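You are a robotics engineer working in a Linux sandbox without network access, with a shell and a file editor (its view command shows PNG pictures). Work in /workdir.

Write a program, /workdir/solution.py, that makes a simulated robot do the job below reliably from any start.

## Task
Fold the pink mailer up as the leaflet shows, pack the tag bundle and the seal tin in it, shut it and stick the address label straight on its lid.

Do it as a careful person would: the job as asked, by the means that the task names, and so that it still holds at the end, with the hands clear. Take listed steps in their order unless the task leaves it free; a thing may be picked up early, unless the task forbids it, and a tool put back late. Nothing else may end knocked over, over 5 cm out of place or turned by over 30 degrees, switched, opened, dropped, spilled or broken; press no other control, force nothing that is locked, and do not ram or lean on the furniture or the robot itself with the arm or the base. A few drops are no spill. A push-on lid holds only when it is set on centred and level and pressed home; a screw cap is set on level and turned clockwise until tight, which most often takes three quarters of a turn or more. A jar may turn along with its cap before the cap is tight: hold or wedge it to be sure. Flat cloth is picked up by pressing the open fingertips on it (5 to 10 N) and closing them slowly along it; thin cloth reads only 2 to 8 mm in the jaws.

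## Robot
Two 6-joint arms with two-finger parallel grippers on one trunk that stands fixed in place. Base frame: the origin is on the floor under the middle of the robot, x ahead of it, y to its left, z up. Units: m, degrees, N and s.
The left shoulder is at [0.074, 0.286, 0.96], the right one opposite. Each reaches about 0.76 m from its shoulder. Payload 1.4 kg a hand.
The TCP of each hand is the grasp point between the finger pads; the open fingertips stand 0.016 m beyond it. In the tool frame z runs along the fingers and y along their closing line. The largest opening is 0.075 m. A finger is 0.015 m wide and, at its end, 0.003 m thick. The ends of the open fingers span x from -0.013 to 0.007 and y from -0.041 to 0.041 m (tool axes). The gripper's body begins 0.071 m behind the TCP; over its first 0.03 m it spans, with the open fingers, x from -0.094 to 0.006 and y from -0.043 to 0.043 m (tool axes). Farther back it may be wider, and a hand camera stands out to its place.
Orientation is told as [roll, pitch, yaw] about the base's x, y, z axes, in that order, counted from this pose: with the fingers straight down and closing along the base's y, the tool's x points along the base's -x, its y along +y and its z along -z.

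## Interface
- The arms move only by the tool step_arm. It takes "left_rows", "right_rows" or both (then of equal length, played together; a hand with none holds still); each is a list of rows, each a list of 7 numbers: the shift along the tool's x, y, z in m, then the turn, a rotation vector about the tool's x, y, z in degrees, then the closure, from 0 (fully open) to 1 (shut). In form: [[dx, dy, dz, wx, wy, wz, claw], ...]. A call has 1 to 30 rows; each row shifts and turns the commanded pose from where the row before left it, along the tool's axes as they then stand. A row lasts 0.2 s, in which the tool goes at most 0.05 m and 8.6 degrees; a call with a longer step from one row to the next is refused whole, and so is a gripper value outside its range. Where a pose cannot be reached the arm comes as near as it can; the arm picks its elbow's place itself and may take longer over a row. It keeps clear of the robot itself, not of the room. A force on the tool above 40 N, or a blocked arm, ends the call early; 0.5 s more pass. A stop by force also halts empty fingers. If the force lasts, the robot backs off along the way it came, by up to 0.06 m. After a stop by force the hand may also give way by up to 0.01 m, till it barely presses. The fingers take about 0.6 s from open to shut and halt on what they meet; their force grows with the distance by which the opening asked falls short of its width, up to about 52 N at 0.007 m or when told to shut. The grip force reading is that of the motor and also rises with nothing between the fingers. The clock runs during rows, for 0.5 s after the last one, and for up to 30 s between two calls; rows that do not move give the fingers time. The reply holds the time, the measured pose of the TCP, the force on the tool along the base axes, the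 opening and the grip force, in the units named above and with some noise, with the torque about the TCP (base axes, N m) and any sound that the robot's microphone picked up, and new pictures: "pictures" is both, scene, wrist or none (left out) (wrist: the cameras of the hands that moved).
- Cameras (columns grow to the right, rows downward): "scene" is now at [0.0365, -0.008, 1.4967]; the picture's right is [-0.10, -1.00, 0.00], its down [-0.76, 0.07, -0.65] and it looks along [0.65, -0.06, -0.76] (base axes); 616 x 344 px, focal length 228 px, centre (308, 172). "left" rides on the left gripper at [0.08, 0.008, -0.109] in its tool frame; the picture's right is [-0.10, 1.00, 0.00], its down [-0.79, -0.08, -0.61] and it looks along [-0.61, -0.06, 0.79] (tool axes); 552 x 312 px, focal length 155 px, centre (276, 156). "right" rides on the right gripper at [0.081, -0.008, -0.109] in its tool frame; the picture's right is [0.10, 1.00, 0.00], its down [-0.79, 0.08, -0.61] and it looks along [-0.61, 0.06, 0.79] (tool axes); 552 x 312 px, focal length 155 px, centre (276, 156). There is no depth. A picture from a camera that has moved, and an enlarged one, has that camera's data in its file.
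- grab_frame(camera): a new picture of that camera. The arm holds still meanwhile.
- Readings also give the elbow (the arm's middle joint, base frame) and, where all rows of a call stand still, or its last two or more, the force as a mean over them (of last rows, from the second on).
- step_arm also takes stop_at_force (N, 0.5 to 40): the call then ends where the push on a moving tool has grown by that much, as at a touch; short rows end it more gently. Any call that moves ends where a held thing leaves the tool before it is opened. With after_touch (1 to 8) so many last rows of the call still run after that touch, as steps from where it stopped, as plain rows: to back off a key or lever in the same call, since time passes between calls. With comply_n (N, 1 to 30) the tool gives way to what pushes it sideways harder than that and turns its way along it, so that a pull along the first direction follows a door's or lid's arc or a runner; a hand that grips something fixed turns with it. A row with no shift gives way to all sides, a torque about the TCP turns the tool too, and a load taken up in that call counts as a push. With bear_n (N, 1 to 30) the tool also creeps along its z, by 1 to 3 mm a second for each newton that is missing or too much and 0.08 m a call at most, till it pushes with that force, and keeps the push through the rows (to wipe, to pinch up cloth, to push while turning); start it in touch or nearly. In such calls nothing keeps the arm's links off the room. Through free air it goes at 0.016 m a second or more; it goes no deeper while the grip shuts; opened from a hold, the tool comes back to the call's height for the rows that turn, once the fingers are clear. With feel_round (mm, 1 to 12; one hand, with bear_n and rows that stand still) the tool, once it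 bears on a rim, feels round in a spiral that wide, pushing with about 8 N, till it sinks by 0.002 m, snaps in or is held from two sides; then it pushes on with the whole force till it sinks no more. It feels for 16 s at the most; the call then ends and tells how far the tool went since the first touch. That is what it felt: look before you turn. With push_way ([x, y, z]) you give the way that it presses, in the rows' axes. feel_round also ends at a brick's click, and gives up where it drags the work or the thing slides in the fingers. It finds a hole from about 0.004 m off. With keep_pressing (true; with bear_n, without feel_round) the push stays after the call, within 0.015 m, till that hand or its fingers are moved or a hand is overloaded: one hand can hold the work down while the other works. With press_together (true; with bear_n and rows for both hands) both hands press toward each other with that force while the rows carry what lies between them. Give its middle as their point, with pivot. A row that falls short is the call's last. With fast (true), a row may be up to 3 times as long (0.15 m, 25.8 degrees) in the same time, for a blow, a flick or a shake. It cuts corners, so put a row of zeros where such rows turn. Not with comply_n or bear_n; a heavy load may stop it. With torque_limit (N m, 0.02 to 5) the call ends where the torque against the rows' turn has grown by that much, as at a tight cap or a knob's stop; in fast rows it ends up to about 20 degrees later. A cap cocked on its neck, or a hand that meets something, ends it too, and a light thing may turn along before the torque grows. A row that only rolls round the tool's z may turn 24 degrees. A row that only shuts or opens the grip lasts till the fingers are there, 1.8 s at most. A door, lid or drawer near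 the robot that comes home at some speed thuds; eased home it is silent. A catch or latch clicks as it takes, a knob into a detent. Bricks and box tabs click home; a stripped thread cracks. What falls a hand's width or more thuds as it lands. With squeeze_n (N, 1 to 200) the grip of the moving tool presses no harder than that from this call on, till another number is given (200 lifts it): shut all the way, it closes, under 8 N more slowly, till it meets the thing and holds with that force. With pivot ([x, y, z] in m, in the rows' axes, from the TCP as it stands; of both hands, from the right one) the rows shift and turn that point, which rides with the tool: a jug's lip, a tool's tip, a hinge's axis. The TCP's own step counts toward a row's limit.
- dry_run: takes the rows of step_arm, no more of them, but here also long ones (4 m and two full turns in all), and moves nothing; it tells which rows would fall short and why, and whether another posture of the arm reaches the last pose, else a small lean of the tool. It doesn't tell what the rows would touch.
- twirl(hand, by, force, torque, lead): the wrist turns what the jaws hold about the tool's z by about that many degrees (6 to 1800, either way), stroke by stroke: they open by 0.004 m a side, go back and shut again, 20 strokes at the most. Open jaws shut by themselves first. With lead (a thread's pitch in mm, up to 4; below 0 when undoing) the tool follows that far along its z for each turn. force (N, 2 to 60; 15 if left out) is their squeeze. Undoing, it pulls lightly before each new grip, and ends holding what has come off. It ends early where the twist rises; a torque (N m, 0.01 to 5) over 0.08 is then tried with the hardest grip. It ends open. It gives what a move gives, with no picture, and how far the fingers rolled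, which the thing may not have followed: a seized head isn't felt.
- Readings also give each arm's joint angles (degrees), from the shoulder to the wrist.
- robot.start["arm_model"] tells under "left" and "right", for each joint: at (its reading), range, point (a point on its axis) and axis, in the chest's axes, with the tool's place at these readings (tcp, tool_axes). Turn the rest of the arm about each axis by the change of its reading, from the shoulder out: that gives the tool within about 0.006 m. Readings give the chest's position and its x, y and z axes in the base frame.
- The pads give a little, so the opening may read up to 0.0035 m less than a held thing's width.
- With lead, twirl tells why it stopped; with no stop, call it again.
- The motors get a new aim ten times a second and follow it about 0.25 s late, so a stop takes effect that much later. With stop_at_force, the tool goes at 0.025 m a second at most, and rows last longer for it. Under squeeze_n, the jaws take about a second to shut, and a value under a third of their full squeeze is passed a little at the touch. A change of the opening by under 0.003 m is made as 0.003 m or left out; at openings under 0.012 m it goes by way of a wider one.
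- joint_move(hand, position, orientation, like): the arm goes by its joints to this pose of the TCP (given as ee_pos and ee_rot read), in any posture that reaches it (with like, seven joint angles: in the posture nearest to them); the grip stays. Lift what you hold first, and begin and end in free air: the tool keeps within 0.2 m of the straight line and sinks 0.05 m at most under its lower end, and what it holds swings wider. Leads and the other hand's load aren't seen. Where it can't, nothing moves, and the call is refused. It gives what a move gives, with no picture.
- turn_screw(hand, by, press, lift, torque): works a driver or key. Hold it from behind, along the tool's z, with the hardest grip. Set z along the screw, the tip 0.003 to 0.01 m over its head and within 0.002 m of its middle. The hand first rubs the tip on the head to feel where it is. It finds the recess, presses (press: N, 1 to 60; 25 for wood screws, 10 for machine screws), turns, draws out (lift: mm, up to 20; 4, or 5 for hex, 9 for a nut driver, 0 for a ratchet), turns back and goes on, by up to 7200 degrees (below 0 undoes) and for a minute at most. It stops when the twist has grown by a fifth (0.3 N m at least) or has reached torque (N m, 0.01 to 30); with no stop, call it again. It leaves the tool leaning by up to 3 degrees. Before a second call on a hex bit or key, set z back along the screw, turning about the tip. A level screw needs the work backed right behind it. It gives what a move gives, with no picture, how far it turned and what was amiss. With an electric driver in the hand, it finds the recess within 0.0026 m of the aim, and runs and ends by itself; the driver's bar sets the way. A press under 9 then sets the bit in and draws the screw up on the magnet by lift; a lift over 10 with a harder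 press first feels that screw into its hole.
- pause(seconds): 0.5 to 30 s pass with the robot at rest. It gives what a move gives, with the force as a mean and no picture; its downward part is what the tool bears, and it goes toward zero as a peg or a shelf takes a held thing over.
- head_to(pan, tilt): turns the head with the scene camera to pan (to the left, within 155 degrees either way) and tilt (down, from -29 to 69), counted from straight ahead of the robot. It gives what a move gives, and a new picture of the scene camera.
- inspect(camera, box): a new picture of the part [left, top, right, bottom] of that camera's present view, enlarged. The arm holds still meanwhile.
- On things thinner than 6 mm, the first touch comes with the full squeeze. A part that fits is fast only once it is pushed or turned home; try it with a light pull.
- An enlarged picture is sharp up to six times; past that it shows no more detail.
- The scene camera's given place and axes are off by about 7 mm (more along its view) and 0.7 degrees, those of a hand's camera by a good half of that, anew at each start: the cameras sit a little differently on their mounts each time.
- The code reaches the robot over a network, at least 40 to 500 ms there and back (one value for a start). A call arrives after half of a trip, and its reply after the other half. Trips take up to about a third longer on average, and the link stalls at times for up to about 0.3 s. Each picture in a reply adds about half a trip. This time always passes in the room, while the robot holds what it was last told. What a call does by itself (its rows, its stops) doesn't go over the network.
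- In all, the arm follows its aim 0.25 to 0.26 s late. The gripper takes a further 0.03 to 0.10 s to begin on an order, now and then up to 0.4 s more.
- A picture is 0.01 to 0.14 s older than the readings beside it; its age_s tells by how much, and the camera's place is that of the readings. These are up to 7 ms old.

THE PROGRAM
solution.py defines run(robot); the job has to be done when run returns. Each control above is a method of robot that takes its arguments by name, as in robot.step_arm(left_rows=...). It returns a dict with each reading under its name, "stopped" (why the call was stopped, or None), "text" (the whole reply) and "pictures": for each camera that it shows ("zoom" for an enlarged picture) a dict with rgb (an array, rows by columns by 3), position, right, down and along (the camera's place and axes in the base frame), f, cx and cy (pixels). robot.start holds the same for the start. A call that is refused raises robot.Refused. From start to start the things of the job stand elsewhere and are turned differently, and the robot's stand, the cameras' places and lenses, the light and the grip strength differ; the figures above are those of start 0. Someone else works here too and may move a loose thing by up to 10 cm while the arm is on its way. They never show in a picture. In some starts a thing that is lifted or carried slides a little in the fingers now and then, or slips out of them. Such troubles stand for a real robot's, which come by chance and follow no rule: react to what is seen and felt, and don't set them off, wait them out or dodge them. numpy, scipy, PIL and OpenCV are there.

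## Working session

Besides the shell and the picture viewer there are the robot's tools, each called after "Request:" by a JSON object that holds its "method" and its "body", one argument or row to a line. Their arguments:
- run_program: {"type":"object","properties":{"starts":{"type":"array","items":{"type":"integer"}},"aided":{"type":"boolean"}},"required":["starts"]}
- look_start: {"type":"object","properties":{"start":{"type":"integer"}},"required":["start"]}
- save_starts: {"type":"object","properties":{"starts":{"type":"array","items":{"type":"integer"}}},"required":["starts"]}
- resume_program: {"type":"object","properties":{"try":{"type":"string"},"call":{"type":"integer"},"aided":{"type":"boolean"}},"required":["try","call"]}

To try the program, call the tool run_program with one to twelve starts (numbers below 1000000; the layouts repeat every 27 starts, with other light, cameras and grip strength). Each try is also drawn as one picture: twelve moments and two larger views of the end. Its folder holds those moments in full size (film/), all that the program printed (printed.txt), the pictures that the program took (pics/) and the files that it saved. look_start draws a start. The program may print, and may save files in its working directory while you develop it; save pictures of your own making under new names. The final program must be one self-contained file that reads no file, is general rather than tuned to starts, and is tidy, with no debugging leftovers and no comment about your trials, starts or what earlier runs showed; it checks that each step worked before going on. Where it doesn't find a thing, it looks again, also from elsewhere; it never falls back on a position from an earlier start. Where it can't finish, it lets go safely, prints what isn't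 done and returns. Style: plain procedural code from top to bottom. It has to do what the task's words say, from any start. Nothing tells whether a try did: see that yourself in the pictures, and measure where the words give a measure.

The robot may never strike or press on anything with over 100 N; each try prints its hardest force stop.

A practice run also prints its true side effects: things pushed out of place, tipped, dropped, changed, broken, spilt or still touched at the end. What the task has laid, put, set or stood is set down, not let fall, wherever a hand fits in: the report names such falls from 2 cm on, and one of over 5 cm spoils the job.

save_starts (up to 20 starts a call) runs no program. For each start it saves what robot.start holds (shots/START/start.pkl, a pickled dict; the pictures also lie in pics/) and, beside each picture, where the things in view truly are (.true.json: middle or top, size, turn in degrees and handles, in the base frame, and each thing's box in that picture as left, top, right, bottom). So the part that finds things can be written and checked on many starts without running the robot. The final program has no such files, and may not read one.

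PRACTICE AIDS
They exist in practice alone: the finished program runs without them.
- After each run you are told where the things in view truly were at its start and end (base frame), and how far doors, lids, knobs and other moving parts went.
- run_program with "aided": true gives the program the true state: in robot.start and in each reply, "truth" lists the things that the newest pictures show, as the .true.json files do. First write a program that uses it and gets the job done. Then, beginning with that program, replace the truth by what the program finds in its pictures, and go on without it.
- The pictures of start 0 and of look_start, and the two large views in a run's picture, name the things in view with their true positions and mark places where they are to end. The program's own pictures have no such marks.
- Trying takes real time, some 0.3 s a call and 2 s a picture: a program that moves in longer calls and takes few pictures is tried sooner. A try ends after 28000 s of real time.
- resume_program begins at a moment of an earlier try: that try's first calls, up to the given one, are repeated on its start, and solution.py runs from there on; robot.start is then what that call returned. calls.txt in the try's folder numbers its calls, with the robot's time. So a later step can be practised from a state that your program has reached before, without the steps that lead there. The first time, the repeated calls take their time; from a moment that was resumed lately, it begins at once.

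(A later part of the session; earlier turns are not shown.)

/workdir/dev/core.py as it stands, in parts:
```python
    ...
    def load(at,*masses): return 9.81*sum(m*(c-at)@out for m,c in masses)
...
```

```bash
cd /workdir; cat dev/x0.py; cat dev/e24.py; cat dev/off.py; cat dev/build.py; cat dev/v.sh
```

```text
CALS={'left':[-0.0683, 0.5226, -1.417, 0.4635, 0.0662, 2.3595, 0.0003, 0.0004, -0.0006, 0.2715, 0.5747, 0.0307, 0.1602, 0.5395, 0.8909, -0.2518],
'right':[1.1784, -0.6413, 0.0474, -2.4869, -2.6436, 2.2348, -0.0029, -0.0006, -0.0078, 0.0862, 0.1709, 0.0624, 0.3335, -0.0056, 0.6651, -0.1357]}
def B(x,y,z): b=S['box']; return b['p']+b['R']@np.array([x,y,z])/1000-[0,0,CARD/2]
def BR(z,x): return S['box']['R']@aimed(z,x)
def lean(t,az): t,az=np.radians([t,az]); return np.array([np.sin(t)*np.cos(az),np.sin(t)*np.sin(az),-np.cos(t)])
def dirn(az): return np.array([np.cos(np.radians(az)),np.sin(np.radians(az)),0])
def zoom_at(X,w,tag,cam='scene'):
    c=S['scene']; u,v=project(c,X); h=w*344/616
    r=S['robot'].inspect(camera=cam,box=[int(u-w),int(v-h),int(u+w),int(v+h)]); save(r['pictures']['zoom']['rgb'],tag); truth(tag)
def peek(h,tag,w=110):
    u,v=290,150; hh=w*312/552
    r=S['robot'].inspect(camera=h,box=[int(max(0,u-w)),int(max(0,v-hh)),int(min(552,u+w)),int(min(312,v+hh))]); save(r['pictures']['zoom']['rgb'],tag); truth(tag)
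def setup(robot):
    begin(robot)
    for h in HANDS: S[h]['cal']=np.array(CALS[h]); S[h]['goal']=where(h)
    S['box']=flat_box(0.428,0.124,-103)
    r=robot.head_to(pan=12,tilt=58); S['scene']=camera(r['pictures']['scene'])
def retruth(h='left'):
    m=[t for t in DEV['truth'] if t['name']=='pink mailer'][0]; S['box'].update(flat_box(*m['centre'][:2],m['yaw']))
def PP(name,pt,**ang):
    R,t=frames(dict(S['box'],**ang))[name]; return R@(np.array(pt,float)/1000)+t
def tipoff(R,n,claw):
    V=np.array([[x,y,0] for x in (-0.005,0.006) for y in ((-0.003,0.003) if claw==1 else (0,))])@R.T
    return V[np.argmax(V@n)]@n*n
def press(h,p,R,F=6,claw=1):
    move(**{h:[(p+[0,0,0.012],R,claw)]}); settle(h,tries=1); move(**{h:[(p,R,claw),(p,R,claw,[0,0,-F/2]),(p,R,claw,[0,0,-F])]},step=0.006)
def up(h,z=0.1,claw=None):
    p=S[h]['goal'][0]; move(**{h:[(p,None,claw),(p*[1,1,0]+[0,0,TABLE+z],None,claw)]})
def over(h,p,R,claw,z=0.12):
    move(**{h:[(p*[1,1,0]+[0,0,TABLE+z],R,claw)]},by_joints=True)
def lowest(R): return min((R@[x,0,0])[2] for x in (-0.005,0.006))
def BV(*v): return S['box']['R']@np.array(v,float)
LOOKS=[]
def look(tag='',w=100,z=70):
    c=S['scene']; u,v=project(c,B(0,10,z)); h=w*344/616
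    r=S['robot'].inspect(camera='scene',box=[int(u-w),int(v-h),int(u+w),int(v+h)]); pic=r['pictures']['zoom']; save(pic['rgb'],tag); T=truth(tag); b=S['box']
    if 'pink mailer' in T:
        m=T['pink mailer']; b.update(flat_box(*m['centre'][:2],m['yaw']))
        if m['centre'][2]>0.754: b.update(p=np.array(m['centre']),R=b['R']@turn(X,-m['tilt']))
    for k,n in TN.items():
        if n in T: b[k]=T[n]['now']
    pickle.dump(dict(pic=pic,box=dict(b),truth=DEV['truth'],r={k:v for k,v in r.items() if k not in('pictures','truth')}),open('look%03d_%s.pkl'%(DEV['n'],tag),'wb'))
    return T
def room0():
    from scipy.ndimage import distance_transform_edt
    m=np.ones((200,280),'u1'); px=lambda P:np.array([((y+0.7)/0.005,x/0.005) for x,y in P],'i4')
    cv2.fillPoly(m,[px([(0.71,0.25),(0.6,0.62),(1,0.7),(1,-0.7),(0.8,-0.7),(0.78,0.2)])],0); cv2.fillPoly(m,[px([(0.418,-0.127),(0.58,-0.18),(0.48,-0.483),(0.32,-0.43)])],0)
    S['free']=distance_transform_edt(m)*0.005; S['edge']=np.array([1,0,0,0.26])
    S['room']=np.r_[thick(np.array([(0.476+x,-0.223+y,0.8) for x in (-0.035,0.035) for y in (-0.035,0.035)]),0.045),thick(np.array([(0.73+0.3*(0.25-y)+0.3*(z-0.75),y,z) for y in np.arange(0.25,0.6,0.04) for z in (0.77,0.82,0.87,0.92,0.97)]),0.02)]
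def level(box):
    Q=turn(Z,np.degrees(np.arctan2(box['R'][1,0],box['R'][0,0]))); p=box['p']+(box['R']-Q)@[0,0.056,0]; p[2]=TABLE+CARD/2
    return dict(box,R=Q,p=p)
def run(robot):
    robot=Counted(robot); restore(robot,BLOB); box=S['box']
    flick=flick_way(123,-103.5,30,75,24,180); under,way,states=swing_way(80)
    c,o=plan_hold('left',[(15,85),(-15,85),(-40,85)],np.r_[sweep('right',flick[:1]+under+way),raised(card(states[-1])),S['room']]); log(c,rel(*o)); hold('left',*o)
    travel('right',flick[0][0]+0.03*Z,flick[0][1],0)
    for k in range(6):
        move(right=flick[0]); settle('right',tries=2); move(step=0.006,right=flick[1:]); peek('right','flick',140)
        if DEV['T']['right front ear']['now']>8: break
    move(step=0.008,right=under[0]); settle('right',tries=2); move(step=0.005,right=under[1:]); show('right'); peek('right','slide',140)
    move(step=0.012,hold=15,right=way); peek('right','swing',200)
    move(step=0.015,right=[w[:3] for w in way[-2:0:-1]]); back_off('right',0.06); park('right'); look('swung'); flat=level(box); rest=box['back']
    states=[tipped(flat,*a) for a in ((rest,box['front']),(rest,30),(rest-5,55),(rest-15,80),(rest-5,55),(rest,38))]
    c,way=plan_pinch('right','front',[(x,-88,az) for az in (0,20,35) for x in (40,55)],states,around('right')); log('pinch',c,rel(*way[1][:2])); assert c<10
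    travel('right',*way[0]); move(right=way[1]); move(hold=2,right=way[2]); move(step=0.012,hold=15,right=way[3:6]); peek('right','bent',200); move(step=0.012,right=way[6:8]); move(hold=2,right=way[8]); move(right=way[9])
    back_off('left'); park(); look('free'); mark('b')
    tilted=dict(box); box.update(level(box))
    fold('left','back',[('lid',x,y) for y in (180,210,150) for x in (-60,0,60)],120,[(50,-30),(70,-30),(0,-30)]); park(); look('back1'); mark('c')
    fold('left','back',[('lid',x,y) for y in (180,210,150) for x in (0,-60,60)],160,[(140,-10),(160,-10),(190,-10)]); park(); look('back2'); mark('d')
    fold('right','front',[('front',x,-98) for x in (-30,-60,30)],160,[(-20,35),(-60,30),(-100,25),(-130,25),(-160,0)]); park(); look('front2'); mark('e')
import sys,time
for p in ('core','vis','devtools','plan','x0')+tuple(sys.argv[1:]): exec(open('/workdir/dev/%s.py'%p).read())
log=print
def why(hand,way,things=None):
    print('  reach',[int(reachable(hand,*p[:2])) for p in way]); print('  head',[int(1000*headroom(hand,*p[:3])) for p in way])
    if things is not None: print('  gap',[int(1000*gap(hand,*p[:3],things[k] if isinstance(things,list) else things)) for k,p in enumerate(way)])
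    k=np.argmin([reachable(hand,*p[:2]) for p in way]); print('  worst q',k,joints(hand,way[k][0]-way[k][1]@TIP,way[k][1]))
import sys,base64,pickle
parts=['dev/core.py','dev/vis.py','dev/devtools.py','dev/plan.py']
src=''.join(open(p).read()+'\n' for p in parts)
for a in sys.argv[1:]:
    if a.endswith('.pkl'):
        b=open(a,'rb').read(); src+='BLOB=%r\n'%base64.b64encode(b); print('resume at call',pickle.loads(b)[0])
for a in sys.argv[1:]:
    if a.endswith('.py'): src+=open(a).read()+'\n'
open('solution.py','w').write(src); compile(src,'solution.py','exec')
#!/bin/bash
# usage: v.sh [cols scale pattern]
d=${D:-$(ls -dt /workdir/runs/*/ | head -1)}; echo $d; [ -z "$Q" ] && cat $d/log.txt | cut -c1-${C:-230}; tail -5 $d/printed.txt
python3 /workdir/dev/mont.py ${1:-3} ${2:-0.8} $(ls $d/v*${3}*.jpg)
```

```bash
cd /workdir; ls runs; ls runs/038_start0; cat runs/038_start0/log.txt | cut -c1-250; tail -30 runs/038_start0/calls.txt | cut -c1-200; ls runs/00[1-3]*/ | head -60
```

```text
002_start1
004_start0
005_start0
006_start0
007_start0
007_start11
007_start25
008_start0
009_start0
010_start0
011_start0
012_start0
013_start0
014_start0
015_start0
016_start0
017_start0
018_start0
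019_start0
020_start0
021_start0
022_start0
023_start0
024_start0
025_start0
026_start0
027_start0
028_start0
029_start0
030_start0
031_start0
032_start0
033_start0
034_start0
035_start0
036_start0
037_start0
038_start0
calls.txt
film
film.png
log.txt
pics
printed.txt
solution.py
v032_01_flick.jpg
v035_02_flick.jpg
v040_03_flick.jpg
v045_04_flick.jpg
v049_05_flick.jpg
v052_06_flick.jpg
[22] 0.2936708968516352 15,85,5 lean -0.6,0.3 x -0.8,-0.4,-0.5
[32]    T flick 392 137 751 -61 t0 | front 1
[35]    T flick 392 137 751 -61 t0 | front 1
[40]    T flick 392 137 751 -61 t0 | front 1
[45]    T flick 392 137 751 -61 t0 | front 1
[49]    T flick 392 137 751 -61 t0 | front 1 fearR 1
[52]    T flick 392 137 751 -61 t0 | front 1
27 64.5 s step_arm
28 71.4 s step_arm
29 73.2 s step_arm
30 74.4 s step_arm
31 80.5 s step_arm
32 80.7 s inspect
33 82.0 s step_arm
34 88.1 s step_arm
35 88.4 s inspect
36 89.6 s step_arm
37 90.5 s step_arm
38 91.5 s step_arm
39 97.7 s step_arm
40 97.9 s inspect
41 99.3 s step_arm
42 100.3 s step_arm
43 101.4 s step_arm
44 107.6 s step_arm
45 107.8 s inspect
46 109.1 s step_arm
47 110.0 s step_arm
48 116.3 s step_arm
49 116.5 s inspect
50 117.8 s step_arm
51 123.9 s step_arm
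52 124.2 s inspect
53 125.8 s step_arm
54 126.7 s step_arm
55 127.6 s step_arm
56 130.2 s step_arm
pics
```

View /workdir/start0/pics/000_scene.png

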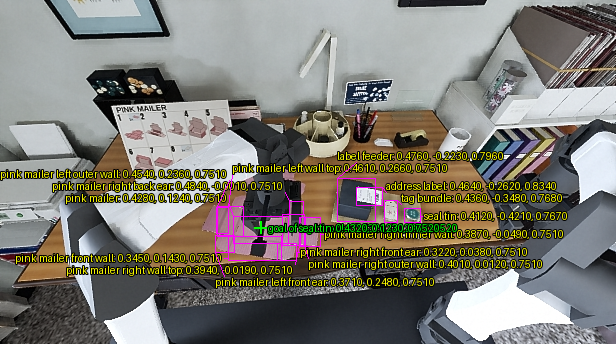

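```bash
cd /workdir; for k in 5 6 7 8 9 10 11 12 13 14 15 16 17 18 19 20; do echo "== e$k"; head -c 520 dev/e$k.py; echo; done | cut -c1-200
```

```text
== e5
def run(robot):
    robot=Counted(robot); restore(robot,BLOB); D=[]
    for d in ([0,0,-10],[0,0,-20],[0,0,-30],[10,0,-30],[-10,0,-30],[0,10,-30],[0,-10,-30],[0,0,-30],[0,0,-15],[0,0,-8]):
        r=move(left=(B(-216,0,0)+np.array(d)/1000,None,1),step=0.004,hold=4); q=read_q('left'); F=np.array(r['left_ft_force']); M=np.array(r['left_torque'])-np.cross(where('left')[1]@TIP,F)
        log(d,F,'dq',(q-joints('left',*S['left']['cmd'])[0]).round(2),'tau',(jacobian('left',q).T@np.r_[F,M]).round(2),((where('left')[0]-B(-
== e6
def run(robot):
    robot=Counted(robot); setup(robot); h='left'
    R=BR(-Z,-Y); over(h,B(0,0,0),R,0); press(h,B(0,0,0),R,8,0); show(h,'pressed'); peek(h,'a',200)
    p0=S[h]['goal'][0]; p1=np.array([0.40,0.17,0.75]); R1=turn(Z,58)@R
    move(left=[(p1,R1,0,[0,0,-8])],step=0.008,swing=3,hold=2); show(h,'dragged'); peek(h,'b',200); up(h); retruth(); mark('a')
    RR=BR(lean(32,150),dirn(-30)); over('right',B(50,20,0),RR,1); press('right',B(50,20,0),RR); show('right','hold'); zoom_at(B(0,0,50),110,'hold')
    R=BR(u
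== e7
def run(robot):
    robot=Counted(robot); setup(robot); h='left'
    over(h,B(-100,-60,0),BR(-Z,-Y),0)
    RR=BR(lean(32,150),dirn(-30)); over('right',B(50,20,0),RR,1); press('right',B(50,20,2),RR,8); show('right','hold'); zoom_at(B(0,0,50),110,'hold'); retruth()
    R=BR(unit(lean(22,90)/np.cos(np.radians(22))+[0.35,0,0]),X); c=R[:,1]*0.0375*-np.sign(R[:,1]@S['box']['R'][:,1])+Z*lowest(R)
    P=lambda y,z,F=0,N=0:(B(-45,y,z)-c,R,0,BV(0,F,-N))
    arc=lambda a,r,F=0:P(-56-r*np.cos(np.radians(a)),r*np.sin(np.radians
== e8
def prelift(h,edge,out,L,tilt,phi,tag,N=9,sq=None):
    out=BV(*out); along=np.cross(Z,out); x=along*np.sign(along@BV(*tilt[1]))
    R=aimed(-Z*np.cos(np.radians(tilt[0]))-x*np.sin(np.radians(tilt[0])),x)
    o=B(*edge,0)+out*0.005-Z*lowest(R); i=o-out*0.075+Z*CARD
    def P(gap,f,n,dz=0):
        Q=turn(along,-f); i2=o-out*0.066+Z*CARD if gap<0.074 else i
        return (i2+Q@out*gap/2-Z*CARD/2+Z*dz,Q@R,1-gap/0.075,[0,0,-n])
    over(h,P(0.075,0,0)[0],R,0); move(**{h:P(0.075,0,0,0.01)}); settle(h,tries=2)
    move
== e9
def pinch(h,edge,out,tilt,tag,N=9,sq=None,gaps=(0.062,0.058),df=2,lean0=0):
    out=BV(*out); along=np.cross(Z,out); x=along*np.sign(along@BV(*tilt[1]))
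    R=aimed(-Z*np.cos(np.radians(tilt[0]))-x*np.sin(np.radians(tilt[0])),x)
    o=B(*edge,0)+out*0.004-Z*lowest(R)
    def P(gap,f,n,dz=0,claw=None):
        Q=turn(along,-f); i2=o-out*min(0.075,gap+0.005)+Z*CARD
        return (i2+Q@out*gap/2-Z*CARD/2+Z*dz,Q@R,1-gap/0.075 if claw is None else claw,[0,0,-n])
    over(h,P(0.075,0,0)[0],R,0,0.06); move(**{h:P(0.075,0
== e10
def run(robot):
    robot=Counted(robot); restore(robot,BLOB); up('left'); up('right',0.15); over('right',np.array([0.3,-0.3,0]),DOWN,1,0.2)
    h='left'; R=aimed(-Z,-Y)
    for y in (0.13,0.3):
      for x in np.arange(0.325,0.245,-0.012):
        p=np.array([x,y if y<0.2 else y,0.75]); p[0]+=0.02*(y>0.2)
        move(left=[(p+0.012*Z,R,1)]); settle(h,tries=1); move(left=[(p-0.03*Z,R,1)],step=0.008,hold=1); log((where(h)[0]*1000).round(1),S['r']['left_ft_force'])
        if abs(x-0.289)<0.002: peek(h,'p',150)
    
== e11
TARGET={'front':((-45,-113.3),(0,-1,0),57,'front'),'ear':((-135.3,-78),(-1,0,0),52,'fearL'),'side':((-205.3,0),(-1,0,0),119,'innerL'),'wing':((-127.4,182),(-1,0,0),49,'wingL')}
def flick(name,kind,t,side,depth,push,speed):
    h='left'; edge,out,L,key=TARGET[name]; out=BV(*out); along=np.cross(Z,out)
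    if name=='wing': side=25
    if kind=='face':
        x=along*np.sign(along@BV(1,-1,0) if name=='front' else along@BV(0,-1,0)); R=aimed(-Z-out*np.tan(np.radians(t))-x*np.tan(np.radians(side))*(-1 if name=='front' e
== e12
TARGET={'front':((-45,-113.3),(0,-1,0),57,'front'),'ear':((-135.3,-78),(-1,0,0),52,'fearL'),'side':((-205.3,0),(-1,0,0),119,'innerL'),'wing':((-127.4,182),(-1,0,0),49,'wingL')}
def flick(name,t,side,F,N,speed):
    h='left'; edge,out,L,key=TARGET[name]; out=BV(*out); along=np.cross(Z,out)
    if name=='wing': side=25
    x=along*np.sign(along@BV(1,-1,0) if name=='front' else along@BV(0,-1,0)); s=np.radians(side)*(-1 if name=='front' else 1)
    R=turn(along,t)@aimed(-Z*np.cos(s)-x*np.sin(s),x); claw=0
    c=R[:,1]*
== e13
def run(robot):
    robot=Counted(robot); restore(robot,BLOB); h='left'; up(h)
    move(right=[(None,None,1,[0,0,-13])])
    out=BV(0,-1,0); along=np.cross(Z,out); x=BV(1,0,0); H=B(-45,-56,0)
    def P(a,r,t,F=0,N=0,side=0,dz=0):
        s=-np.radians(side); R=turn(along,t)@aimed(-Z*np.cos(s)-x*np.sin(s),x); c=R[:,1]*0.0375*np.sign(R[:,1]@out)+Z*lowest(R)
        e=out*np.cos(np.radians(a))+Z*np.sin(np.radians(a)); return (H+e*r/1000-c+Z*dz/1000,R,0,-e*F-Z*N)
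    over(h,P(0,61,3)[0],P(0,61,3)[1],0,0.05); move(left=
== e14
def ang():
    S['robot'].inspect(camera='left',box=[200,100,380,200]); T={t['name'].replace('pink mailer ',''):t for t in DEV['truth']}
    return T['front wall']['now'] if 'front wall' in T else -99
def run(robot):
    robot=Counted(robot); restore(robot,BLOB); h='left'; up(h)
    move(right=[(None,None,1,[0,0,-17])])
    def P(a,r,t,F=0,N=0,side=0,dz=0):
        out=BV(0,-1,0); along=np.cross(Z,out); x=BV(1,0,0); H=B(-45,-56,0)
        s=-np.radians(side); R=turn(along,t)@aimed(-Z*np.cos(s)-x*np.sin(s),x); c=R[:
== e15
def run(robot):
    robot=Counted(robot); restore(robot,BLOB); up('left',0.13); up('right',0.13)
    RL=BR(-Z,-X); over('left',B(-10,92,0),RL,0); press('left',B(-10,92,1.5),RL,14,0); show('left','hold')
    h='right'; out=BV(0,-1,0); along=np.cross(Z,out); x=BV(1,0,0); x0=35
    def Q(p,t,F=np.zeros(3),side=0):
        s=np.radians(side); R=turn(along,t)@aimed(-Z*np.cos(s)-x*np.sin(s),x); c=R[:,1]*0.0375*np.sign(R[:,1]@out)+Z*lowest(R)
        return (p-c,R,0,F)
    def P(a,r,t,F=0,N=0,dz=0):
        e=out*np.cos(n
== e16
def run(robot):
    robot=Counted(robot); setup(robot); room0(); park(); look('start',130)
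    place(0.40,0.11,-50); mark('a')
    way,o=front_plan('right'); hold('left',*o); show('left','hold')
    scoop('right',way,(8,9,10,11,13))
    for k in range(14,len(way)):
        move(step=0.012,swing=4,right=way[k]); show('right',k); peek('right','f%d'%k,200)
    back_off('left'); move(right=(None,None,0.7),hold=3); back_off('right',0.05); S['box'].update(front=45,back=30); park(); look('front',110); mark('b')

== e17
def run(robot):
    robot=Counted(robot); restore(robot,BLOB); h='left'; k=0; N=5
    for claw,ty,tx in ((1,0,0),(1,12,0),(1,30,0),(1,-12,0),(1,-30,0),(1,0,20),(1,20,20),(0,0,0),(0,20,0),(0,-20,0),(0,0,15)):
        res=''
        for goal in ([0.36,0.2,0],[0.42,0.11,0]):
            p0=S['box']['p'].copy(); R=turn(Z,-20)@turn(X,tx)@turn(Y,ty)@DOWN; tip=B(0,0,1.5)-Z*(TIPS@R[2]).min(); d=unit((np.array(goal)-p0)*[1,1,0])
            if claw==0 and tx: tip=tip-R[:,1]*0.0375*np.sign(-R[2,1])
            if reachable(h
== e18
def trial(h,name,edge,az,L,t0,N,P,zs,fast=False):
    box=S['box']; F=box['R']@turn(Z,az); E=B(*edge,0)
    def W(z,t,inw=0,P=0,N=0):
        plane=F@turn(X,t); R=plane@turn(Z,FLIP)@DOWN; sh=L-np.sqrt(max(0,L*L-z*z))
        return (E+Z*z/1000+F[:,1]*(inw+min(sh,0.3*L))/1000+plane[:,1]*0.0375,R,0,F[:,1]*P-Z*N)
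    travel(h,*W(30,t0,-5)[:3]); move(**{h:W(8,t0,-5)}); settle(h,tries=2)
    move(step=0.004,hold=1,**{h:[W(0,t0,-5),W(0,t0,-5,0,2),W(0,t0,-5,0,4)]}); e0=(where(h)[0]-W(0,t0)[0])@F*1000
    move(step=0.004,h
== e19
def angs(h):
    S['robot'].inspect(camera=h,box=[150,80,430,238]); T={t['name'].replace('pink mailer ',''):t for t in DEV['truth']}
    return ' '.join('%s %.1f'%(k,T[n]['now']) for k,n in TN.items() if n in T and abs(T[n]['now'])>0.15).replace('front ','')
def trial(h,name,edge,az,L,t0,t1,P,N,rise):
    box=S['box']; F=box['R']@turn(Z,az); E=B(*edge,0)
    def W(z,t,inw=0,P=0,N=0):
        plane=F@turn(X,t); R=plane@turn(Z,FLIP)@DOWN
        return (E+Z*(z/1000+0.003*np.sin(np.radians(t)))+F[:,1]*inw/1000+plane[:
== e20
def angs(h):
    S['robot'].inspect(camera=h,box=[150,80,430,238]); T={t['name'].replace('pink mailer ',''):t for t in DEV['truth']}
    return ' '.join('%s %.1f'%(k,T[n]['now']) for k,n in TN.items() if n in T and abs(T[n]['now'])>0.15)
def trial(h,name,edge,az,L,t0,t1,P,N,rise,v):
    box=S['box']; F=box['R']@turn(Z,az); E=B(*edge,0)
    def W(z,t,inw=0,P=0,N=0):
        plane=F@turn(X,t); R=plane@turn(Z,FLIP)@DOWN
        return (E+Z*(z/1000+0.003*np.sin(np.radians(t)))+F[:,1]*(inw+L-np.sqrt(L*L-min(z,0.9*L)**2)
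```

```bash
cd /workdir; ls shots/0 shots/0/pics 2>/dev/null; python3 - <<'E'
import json,glob
f=glob.glob('/workdir/shots/0/pics/*scene*.true.json')+glob.glob('/workdir/shots/0/*scene*.true.json')
print(f)
d=json.load(open(f[0]))
for t in (d if isinstance(d,list) else d.get('things',d)): print(json.dumps(t)[:330])
E
cat dev/topdown.py
```

```text
shots/0:
pics
start.pkl

shots/0/pics:
000_left.json
000_left.png
000_left.true.json
000_right.json
000_right.png
000_right.true.json
000_scene.json
000_scene.png
000_scene.true.json
['/workdir/shots/0/pics/000_scene.true.json']
{"name": "pink mailer", "centre": [0.428, 0.124, 0.751], "size": [0.171, 0.112, 0.002], "yaw": -103.0, "tilt": 0, "foot_top_z": [0.75, 0.752], "box": [233, 216, 288, 243]}
{"name": "tag bundle", "centre": [0.436, -0.348, 0.768], "size": [0.076, 0.042, 0.017], "yaw": -18.0, "tilt": 0, "foot_top_z": [0.759, 0.776], "box": [384, 200, 397, 222]}
{"name": "pink mailer inside", "top": [0.432, 0.123, 0.752], "size": [0.132, 0.086], "yaw": -103.0}
{"name": "seal tin", "centre": [0.412, -0.421, 0.767], "size": [0.05, 0.05, 0.017], "yaw": -18.0, "tilt": 0, "foot_top_z": [0.759, 0.776], "box": [404, 208, 420, 222]}
{"name": "address label", "centre": [0.464, -0.262, 0.834], "size": [0.06, 0.085, 0.0], "yaw": -18.0, "tilt": 0, "foot_top_z": [0.833, 0.835], "box": [356, 187, 382, 205]}
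{"name": "pink mailer right front ear", "centre": [0.322, 0.038, 0.751], "handles": [[0.321, 0.018, 0.751]], "moves": "turns", "axis": [-0.97, 0.23, 0.0], "pivot": [0.325, 0.062, 0.751], "now": -0.0, "shut_open": [90.0, 0.0], "box": [277, 243, 296, 260]}
{"name": "pink mailer front wall", "centre": [0.345, 0.143, 0.751], "moves": "turns", "axis": [0.23, 0.97, 0.0], "pivot": [0.373, 0.137, 0.751], "now": 0.0, "shut_open": [90.0, 0.0], "box": [228, 236, 281, 260]}
{"name": "pink mailer right outer wall", "centre": [0.401, 0.012, 0.751], "moves": "turns", "axis": [-0.97, 0.23, 0.0], "pivot": [0.408, 0.04, 0.751], "now": -0.0, "shut_open": [90.0, 0.0], "box": [282, 214, 304, 245]}
{"name": "pink mailer right wall top", "centre": [0.394, -0.019, 0.751], "moves": "turns", "axis": [-0.97, 0.23, 0.0], "pivot": [0.395, -0.016, 0.751], "now": 0.0, "shut_open": [90.0, 0.0], "box": [299, 217, 305, 245]}
{"name": "pink mailer right inner wall", "centre": [0.387, -0.049, 0.751], "handles": [[0.382, -0.069, 0.751]], "moves": "turns", "axis": [-0.97, 0.23, 0.0], "pivot": [0.394, -0.021, 0.751], "now": 0.0, "shut_open": [90.0, 0.0], "box": [300, 217, 320, 246]}
{"name": "pink mailer right back ear", "centre": [0.484, -0.001, 0.751], "handles": [[0.476, -0.019, 0.751]], "moves": "turns", "axis": [-0.97, 0.23, 0.0], "pivot": [0.492, 0.023, 0.751], "now": 0.0, "shut_open": [90.0, 0.0], "box": [289, 201, 303, 214]}
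{"name": "pink mailer left front ear", "centre": [0.371, 0.248, 0.751], "handles": [[0.38, 0.266, 0.751]], "moves": "turns", "axis": [0.97, -0.23, 0.0], "pivot": [0.364, 0.224, 0.751], "now": -0.0, "shut_open": [90.0, 0.0], "box": [215, 235, 234, 252]}
{"name": "pink mailer back wall", "centre": [0.511, 0.104, 0.751], "moves": "turns", "axis": [-0.23, -0.97, 0.0], "pivot": [0.482, 0.111, 0.751], "now": -0.0, "shut_open": [90.0, 0.0]}
{"name": "pink mailer left outer wall", "centre": [0.454, 0.236, 0.751], "moves": "turns", "axis": [0.97, -0.23, 0.0], "pivot": [0.447, 0.207, 0.751], "now": -0.0, "shut_open": [90.0, 0.0], "box": [217, 206, 243, 236]}
{"name": "pink mailer left wall top", "centre": [0.461, 0.266, 0.751], "moves": "turns", "axis": [0.97, -0.23, 0.0], "pivot": [0.461, 0.264, 0.751], "now": 0.0, "shut_open": [90.0, 0.0], "box": [216, 207, 228, 233]}
{"name": "label feeder", "centre": [0.476, -0.223, 0.796], "size": [0.12, 0.118, 0.075], "yaw": -18.0, "tilt": 0, "foot_top_z": [0.759, 0.834], "box": [337, 178, 375, 221]}
exec(open('dev/core.py').read()); exec(open('dev/vis.py').read())
import pickle,sys
from PIL import Image
ims=[]
for s in map(int,sys.argv[1:]):
    st=pickle.load(open(f'shots/{s}/start.pkl','rb')); cam=camera(st['pictures']['scene'])
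    xs=np.arange(0.95,0.10,-0.004); ys=np.arange(0.75,-0.65,-0.004)
    G=np.stack([*np.meshgrid(xs,ys,indexing='ij'),np.full((len(xs),len(ys)),0.75)],-1); uv=project(cam,G).astype('f4')
    im=cv2.remap(cam['rgb'],uv[...,0],uv[...,1],cv2.INTER_LINEAR)
    for x in (0.2,0.4,0.6,0.8): im[int((0.95-x)/0.004),::4]=(0,255,255)
    for y in (-0.4,-0.2,0,0.2,0.4,0.6): im[::4,int((0.75-y)/0.004)]=(0,255,255)
    cv2.putText(im,str(s),(3,14),0,0.5,(255,255,0),2); ims.append(im)
while len(ims)%4: ims.append(ims[0]*0)
Image.fromarray(np.vstack([np.hstack(ims[k:k+4]) for k in range(0,len(ims),4)])).save('/tmp/m.png')
```

```bash
cd /workdir; python3 dev/topdown.py 0 1 2 3 4 5 6 7 8 9 10 11 12 13 14 15 16 17 18 19 20 21 22 23 24 25 26; python3 -c "
from PIL import Image; im=Image.open('/tmp/m.png'); print(im.size)"
```

```text
(1400, 1491)
```

View /tmp/m.png

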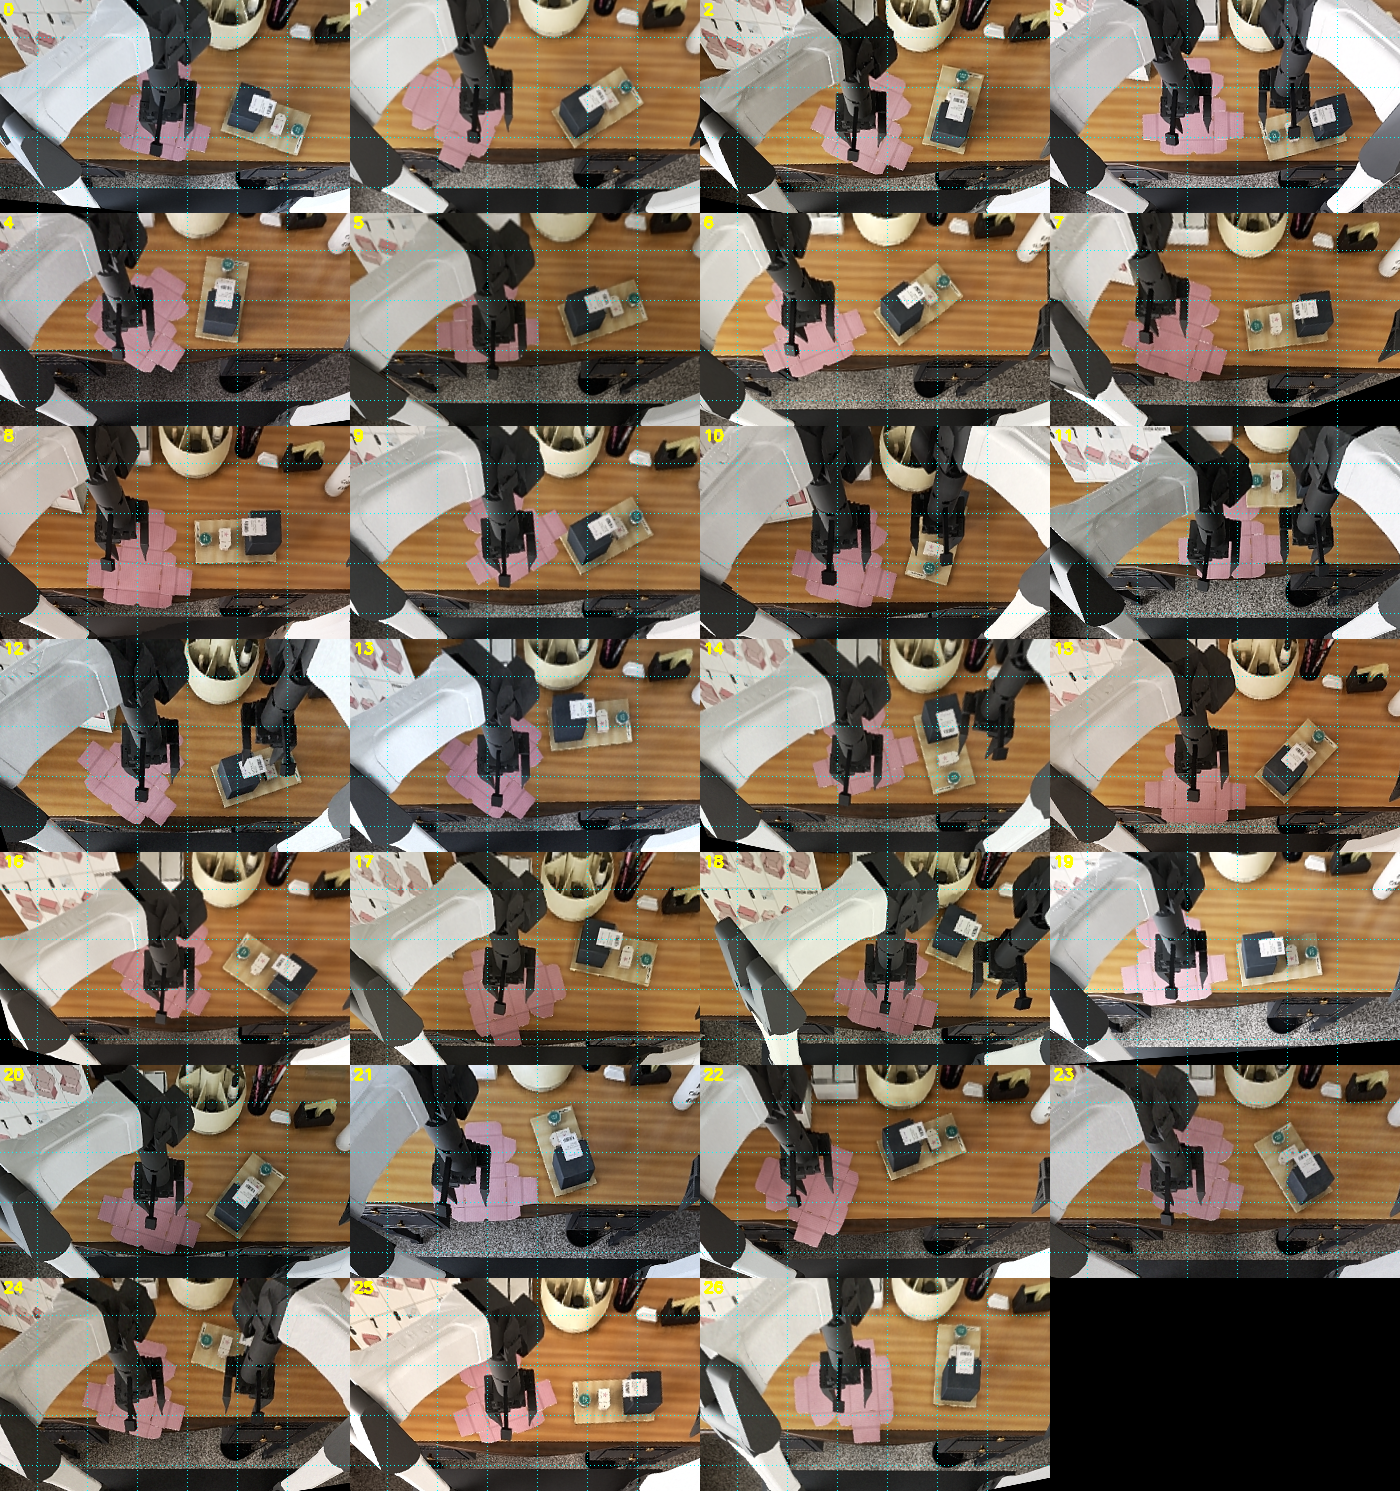

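```bash
cd /workdir; for d in runs/0{1,2}*; do if grep -q "np.arange(0.325,0.245" $d/solution.py 2>/dev/null; then echo $d; cat $d/log.txt | cut -c1-120; fi; done; for k in 21 22 23; do echo "== $k"; cat dev/e$k.py; done; cat runs/035_start0/log.txt | cut -c1-200
```

```text
runs/016_start0
[15] [323.9 128.9 747.2] [-7.2, 7.3, 31.2]
[19] [311.  130.3 747.2] [-6.6, 7.7, 31.9]
[20]   !! unreachable left [0.301 0.13  0.762] (array([ -27.5829,   19.2568,   43.6988,   27.0445,    0.    , -117.5829]
[22]   !! unreachable left [0.301 0.13  0.72 ] (array([ -27.5829,   27.8743,   45.2668,   16.8589,    0.    , -117.5829]
[23] [293.4 129.2 745.5] [-5.5, 7.9, 32.1]
[23]   !! unreachable left [0.301 0.13  0.762] (array([ -27.5829,   19.2568,   43.6988,   27.0445,    0.    , -117.5829]
[24]   !! unreachable left [0.289 0.13  0.762] (array([ -28.8012,   17.5178,   46.3242,   26.158 ,    0.    , -118.8012]
[26]   !! unreachable left [0.289 0.13  0.72 ] (array([ -28.8012,   26.5096,   47.9383,   15.5521,    0.    , -118.8012]
[27]   !! stop stopped in row 4 (left hand): the force on the tool passed its limit at 40 N (the readings are from after
[27] [285.7 129.8 750.2] [0.0, -1.4, -0.2]
[28]    T p 
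[28]   !! unreachable left [0.289 0.13  0.762] (array([ -28.8012,   17.5178,   46.3242,   26.158 ,    0.    , -118.8012]
[29]   !! unreachable left [0.277 0.13  0.762] (array([ -30.1216,   15.7807,   48.8801,   25.3393,    0.    , -120.1216]
[31]   !! unreachable left [0.277 0.13  0.72 ] (array([ -30.1216,   25.1732,   50.5452,   14.2816,    0.    , -120.1216]
[32] [271.7 126.8 749.1] [-3.3, 5.6, 24.5]
[32]   !! unreachable left [0.277 0.13  0.762] (array([ -30.1216,   15.7807,   48.8801,   25.3393,    0.    , -120.1216]
[33]   !! unreachable left [0.265 0.13  0.762] (array([ -31.556 ,   14.0433,   51.3654,   24.5913,    0.    , -121.556 ]
[35]   !! unreachable left [0.265 0.13  0.72 ] (array([ -31.556,   23.865,   53.087,   13.048,    0.   , -121.556]), np.
[36] [254.5 130.8 746.3] [-2.9, 5.5, 34.0]
[36]   !! unreachable left [0.265 0.13  0.762] (array([ -31.556 ,   14.0433,   51.3654,   24.5913,    0.    , -121.556 ]
[37]   !! unreachable left [0.253 0.13  0.762] (array([ -33.1177,   12.3039,   53.7785,   23.9177,    0.    , -123.1177]
[39]   !! unreachable left [0.253 0.13  0.72 ] (array([ -33.1177,   22.5855,   55.5621,   11.8524,    0.    , -123.1177]
[40] [236.9 131.8 724.6] [0.0, 0.5, 2.7]
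[40]   !! unreachable left [0.253 0.13  0.762] (array([ -33.1177,   12.3039,   53.7785,   23.9177,    0.    , -123.1177]
[44] [343.4 297.2 745.4] [-7.0, 3.7, 28.7]
[48] [329.9 298.  746.4] [-3.3, 2.2, 30.2]
[52] [316.3 300.3 745.5] [-5.2, 2.7, 34.0]
[56] [303.4 300.5 745.8] [-6.2, 3.6, 34.0]
[57]    T p 
[61] [292.4 300.3 745.7] [-5.4, 4.0, 37.1]
[65]   !! stop stopped in row 7 (left hand): the force on the tool passed its limit at 41 N (the readings are from after
[65] [276.9 299.4 749.3] [-0.6, 1.0, 5.5]
[69] [262.8 298.6 748.7] [-3.9, 3.1, 24.9]
[72]    T side 
[74]    T front 
== 21
def angs(h):
    S['robot'].inspect(camera=h,box=[100,50,480,265]); T={t['name'].replace('pink mailer ',''):t for t in DEV['truth']}
    if 'pink mailer' in T: retruth()
    return [T[TN[k]]['now'] if TN[k] in T else -9 for k in ('fearR','front')]
def trial(h,edge,az,t0,P0,N0,P,v,dt,rel):
    box=S['box']; F=box['R']@turn(Z,az); E=B(*edge,0)
    def W(z,t,inw=0,P=0,N=0):
        plane=F@turn(X,t); R=plane@turn(Z,FLIP)@DOWN
        return (E+Z*(z/1000+0.003*np.sin(np.radians(t)))+F[:,1]*(inw+z*z/150)/1000+plane[:,1]*0.0375,R,0,F[:,1]*P-Z*N)
    FLIP=0; m=reachable(h,*W(0,t0)[:2]); FLIP=180
    if reachable(h,*W(0,t0)[:2])<m: FLIP=0
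    if np.linalg.norm(S[h]['goal'][0]-W(20,t0)[0])>0.07: travel(h,*W(30,t0,-15)[:3])
    move(**{h:W(8,t0,-4)}); settle(h,tries=2)
    move(step=1,swing=30,**{h:[W(4,t0,-4),W(0,t0,-4),W(0,t0,-4,0,2),W(0,t0,-4,0,4),W(0,t0,-4,0,4),W(0,t0,-2,P0/2,4),W(0,t0,0,P0,4),W(0,t0,0,P0,(4+N0)/2),W(0,t0,0,P0,N0),W(0,t0,0,P0,N0)]
      +[W(0,t0,0,P,N0*(1-(k+1)/rel)) for k in range(rel)]+[W(z,t0+z*dt,0,P,0) for z in np.linspace(0,22,int(22/v)+1)[1:]]}); a0=angs(h)
    move(step=0.008,**{h:[W(22,t0,-20)]}); a1=angs(h)
    log('RES',t0,P0,N0,P,v,dt,rel,*a0,*a1)
    if max(a1)>0.4: move(step=0.012,**{h:[W(35,t0,-12),W(25,t0,10),W(0,t0,10,0,5),W(0,t0,10,0,5),W(20,t0,10),W(20,t0,-4)]}); a=angs(h); log('flat',*a)
def run(robot):
    robot=Counted(robot); restore(robot,BLOB); g=np.random.default_rng(1)
    R=BR([0.19,-0.46,-0.87],[0.33,-0.8,0.5]); hold('left',B(-20,20,1.5)-Z*lowest(R),R); move(left=(None,None,0,-15*Z-2*S['box']['R'][:,1]))
    for k in range(70):
        trial('right',(123,-103.5),30,*[g.choice(o) for o in ((2,6,12),(2.5,3.5,4.5),(1.5,2.5,3.5),(1.5,2.5,3.5),(3,5,7),(0,0.5),(0,1,3))])
== 22
def run(robot):
    robot=Counted(robot); restore(robot,BLOB); box=S['box']
    plant,flick,wedge,slide,lift,states=ear_way(); way=plant[:1]+flick[-2:]+wedge[::3]+slide+lift
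    c,o=plan_hold('left',[(45,10),(20,10),(20,30),(-10,20)],np.r_[sweep('right',way),raised(card(states[-1])),S['room']]); hold('left',*o)
    travel('right',plant[0][0]+0.03*Z,plant[0][1],0)
    for k in range(6):
        move(right=plant[0]); settle('right',tries=2); move(step=0.006,right=plant[1:]+flick); peek('right','flick',140)
        if truth()['right front ear']['now']>8: break
    move(step=0.008,right=wedge[0]); settle('right',tries=2); move(step=0.004,hold=2,right=wedge[1:]); show('right'); peek('right','wedge',140)
    move(step=0.006,right=slide); show('right'); peek('right','slide',140); move(step=0.008,right=lift); peek('right','lift',140)
    move(step=0.012,right=[w[:3] for w in lift[-2::-1]]+[blade(spot(box,'base',45,-125,20),0,40)]); back_off('left'); look('front'); mark('b')
    enter,way,states=swing_way(85)
    c,o=plan_hold('left',[(0,85),(-30,85),(-60,85),(-60,95)],np.r_[sweep('right',enter+way),raised(card(states[-1])),S['room']]); hold('left',*o)
    move(step=0.012,right=enter[1:]); move(step=0.012,right=way); look('swing')
    move(step=0.012,right=[w[:3] for w in way[-2:1:-1]]); back_off('right',0.06); look('swung'); back_off('left'); park(); look('free'); mark('c')
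    fold('left','back',[('lid',x,y) for y in (150,180,210) for x in (-60,0,60)],105,[(50,-30),(70,-30),(0,-30)]); park(); look('back1'); mark('d')
    fold('left','back',[('back',x,100) for x in (0,-40,40,-70,70)]+[('lid',x,135) for x in (0,-40,40,-70,70)],135,[(70,-35),(110,-35),(130,-35),(160,-35),(190,-35)]); park(); look('back2'); mark('e')
    fold('right','front',[('front',x,-100) for x in (30,-30,60,-60)],135,[(-65,10),(-110,0),(-130,0),(-160,0)]); park(); look('front2'); mark('f')
== 23
def angs(h):
    S['robot'].inspect(camera='scene',box=[150,120,400,260]); T={t['name'].replace('pink mailer ',''):t for t in DEV['truth']}
    s=' '.join('%s %.1f'%(k,T[TN[k]]['now']) for k in ('back','lid') if TN[k] in T)
    if 'back' not in s:
        S['robot'].grab_frame(camera='right'); T={t['name'].replace('pink mailer ',''):t for t in DEV['truth']}
        s=' '.join('%s %.1f'%(k,T[TN[k]]['now']) for k in ('back','lid') if TN[k] in T)
    return s
def run(robot):
    robot=Counted(robot); restore(robot,BLOB); box=S['box']; hand='left'
    c,plan=plan_push(hand,'back',[('lid',x,y) for y in (150,180,210) for x in (-60,0,60)],105)
    things=np.r_[sweep(hand,plan['enter']+plan['way']+plan['leave']),plan['swept'],raised(card(box)),S['room']]
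    c2,o=plan_hold('right',[(50,-30),(70,-30),(0,-30)],things); hold('right',*o); log('held',angs(hand))
    travel(hand,*plan['enter'][0]); move(**{hand:plan['enter'][1]}); settle(hand,tries=1); way=plan['way']; log(len(way))
    for n,T in ((3,0),(3,0),(3,5),(3,29),(5,0),(5,0),(5,5),(5,29),(5,29)):
        move(step=0.012,**{hand:way[:n]}); a0=angs(hand)
        if T: robot.pause(seconds=T)
        a1=angs(hand); show(hand)
        move(step=0.012,**{hand:[w[:3] for w in way[:n][::-1]]+[plan['enter'][1]]}); a2=angs(hand); robot.pause(seconds=20); log('RES',n,T,'|',a0,'|',a1,'|',a2,'|',angs(hand))
[31]    T flick 392 137 751 -61 t0 | fearR 5
[31]    T  392 137 751 -61 t0 | fearR 5
[36]    T flick 392 137 751 -61 t0 | front 1 fearR 15
[36]    T  392 137 751 -61 t0 | front 1 fearR 15
[40]  right tip [101.4 -71.   24.8] err [-2.2 -1.  -0.5] F [ 1.9 -2.9  3.3] gap 0.0751 q [  46.   30.   42.  -19.   11. -101.]
[41]    T wedge 392 137 751 -61 t0 | front 1 fearR 17
[42]  right tip [ 74.5 -80.8  24.8] err [29.5 -5.5 -2.2] F [ 8.1 -5.   1.9] gap 0.0751 q [ 62.  37.  27.  -3. -23. -65.]
[43]    T slide 394 143 751 -65 t0 | front 3 fearR 16
[45]    T lift 395 145 751 -66 t0 | front 23 fearR 18
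[48]    T front 395 146 751 -68 t0 | front 7 fearR 16
[48] MARK b 48
[54]    T swing 444 166 807 -68 t86 | front 12 back 86 fearR 16
[57]    T swung 405 150 783 -68 t35 | front 8 back 35 fearR 16
[61]    T free 405 150 783 -68 t35 | front 8 back 35
[61] MARK c 61
[61] fold back 105 left 1.61 lever 154 [16, 6, 1, 0, 0, 7] (array([-60., 195.,  69.]), 'lean', array([-0.87, -0.01,  0.5 ]), 'x', array([ 0.07, -0.99,  0.11])) hold 0.73 (array([ 70., -30.,   4.]), 'l
[70] top left tip [-61.3 -23.6 127.2] err [-1.3 -5.4 -4.7] F [-1.6  4.6 -1.4] gap 0.0 q [ 12.  13.  47.  14. -59. -29.]
[71]    T top_back 395 146 751 -68 t0 | front 8 back 122 lid 6 wingL 1 fearR 15
[76]    T back1 395 147 751 -68 t0 | back 55 lid 1 wingL 1
[76] MARK d 76
[76] fold back 135 left 4.56 lever 79 [22, 18, 8, 2, 5, 15] (array([-70., 125.,  49.]), 'lean', array([-0.87, -0.01,  0.5 ]), 'x', array([ 0.47, -0.38,  0.8 ])) hold 0.65 (array([160., -35.,   2.]), '
[85] top left tip [-65.8  -3.4  53.9] err [ 4.2 -6.1 -6.8] F [-1.1  2.2  3.5] gap 0.0 q [ 17.  35.  50.  -3. -59. -79.]
[86]    T top_back 391 146 751 -67 t0 | lid 3 bearL -1 wingL 1 fearR 15 bearR -2
[91]    T back2 389 146 751 -65 t0 | back 67 lid 1 bearL -1 wingL 2
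[91] MARK e 91
[91] fold front 135 right 38.94 lever 44 [12, 5, 1, 0, 0, 0, 0, 0, 0] (array([  60., -102.,  -10.]), 'lean', array([ 0.3 , -0.81,  0.5 ]), 'x', array([ 0.95,  0.21, -0.22])) hold 0.57 (array([-130.,  
```

```bash
cd /workdir; ls runs/038_start0/film; python3 -c "
from PIL import Image; im=Image.open('runs/038_start0/film.png'); print(im.size)"
```

```text
00_56s.png
01_61s.png
02_71s.png
03_71s.png
04_81s.png
05_88s.png
06_98s.png
07_108s.png
08_116s.png
09_116s.png
10_124s.png
11_130s.png
(1280, 1000)
```

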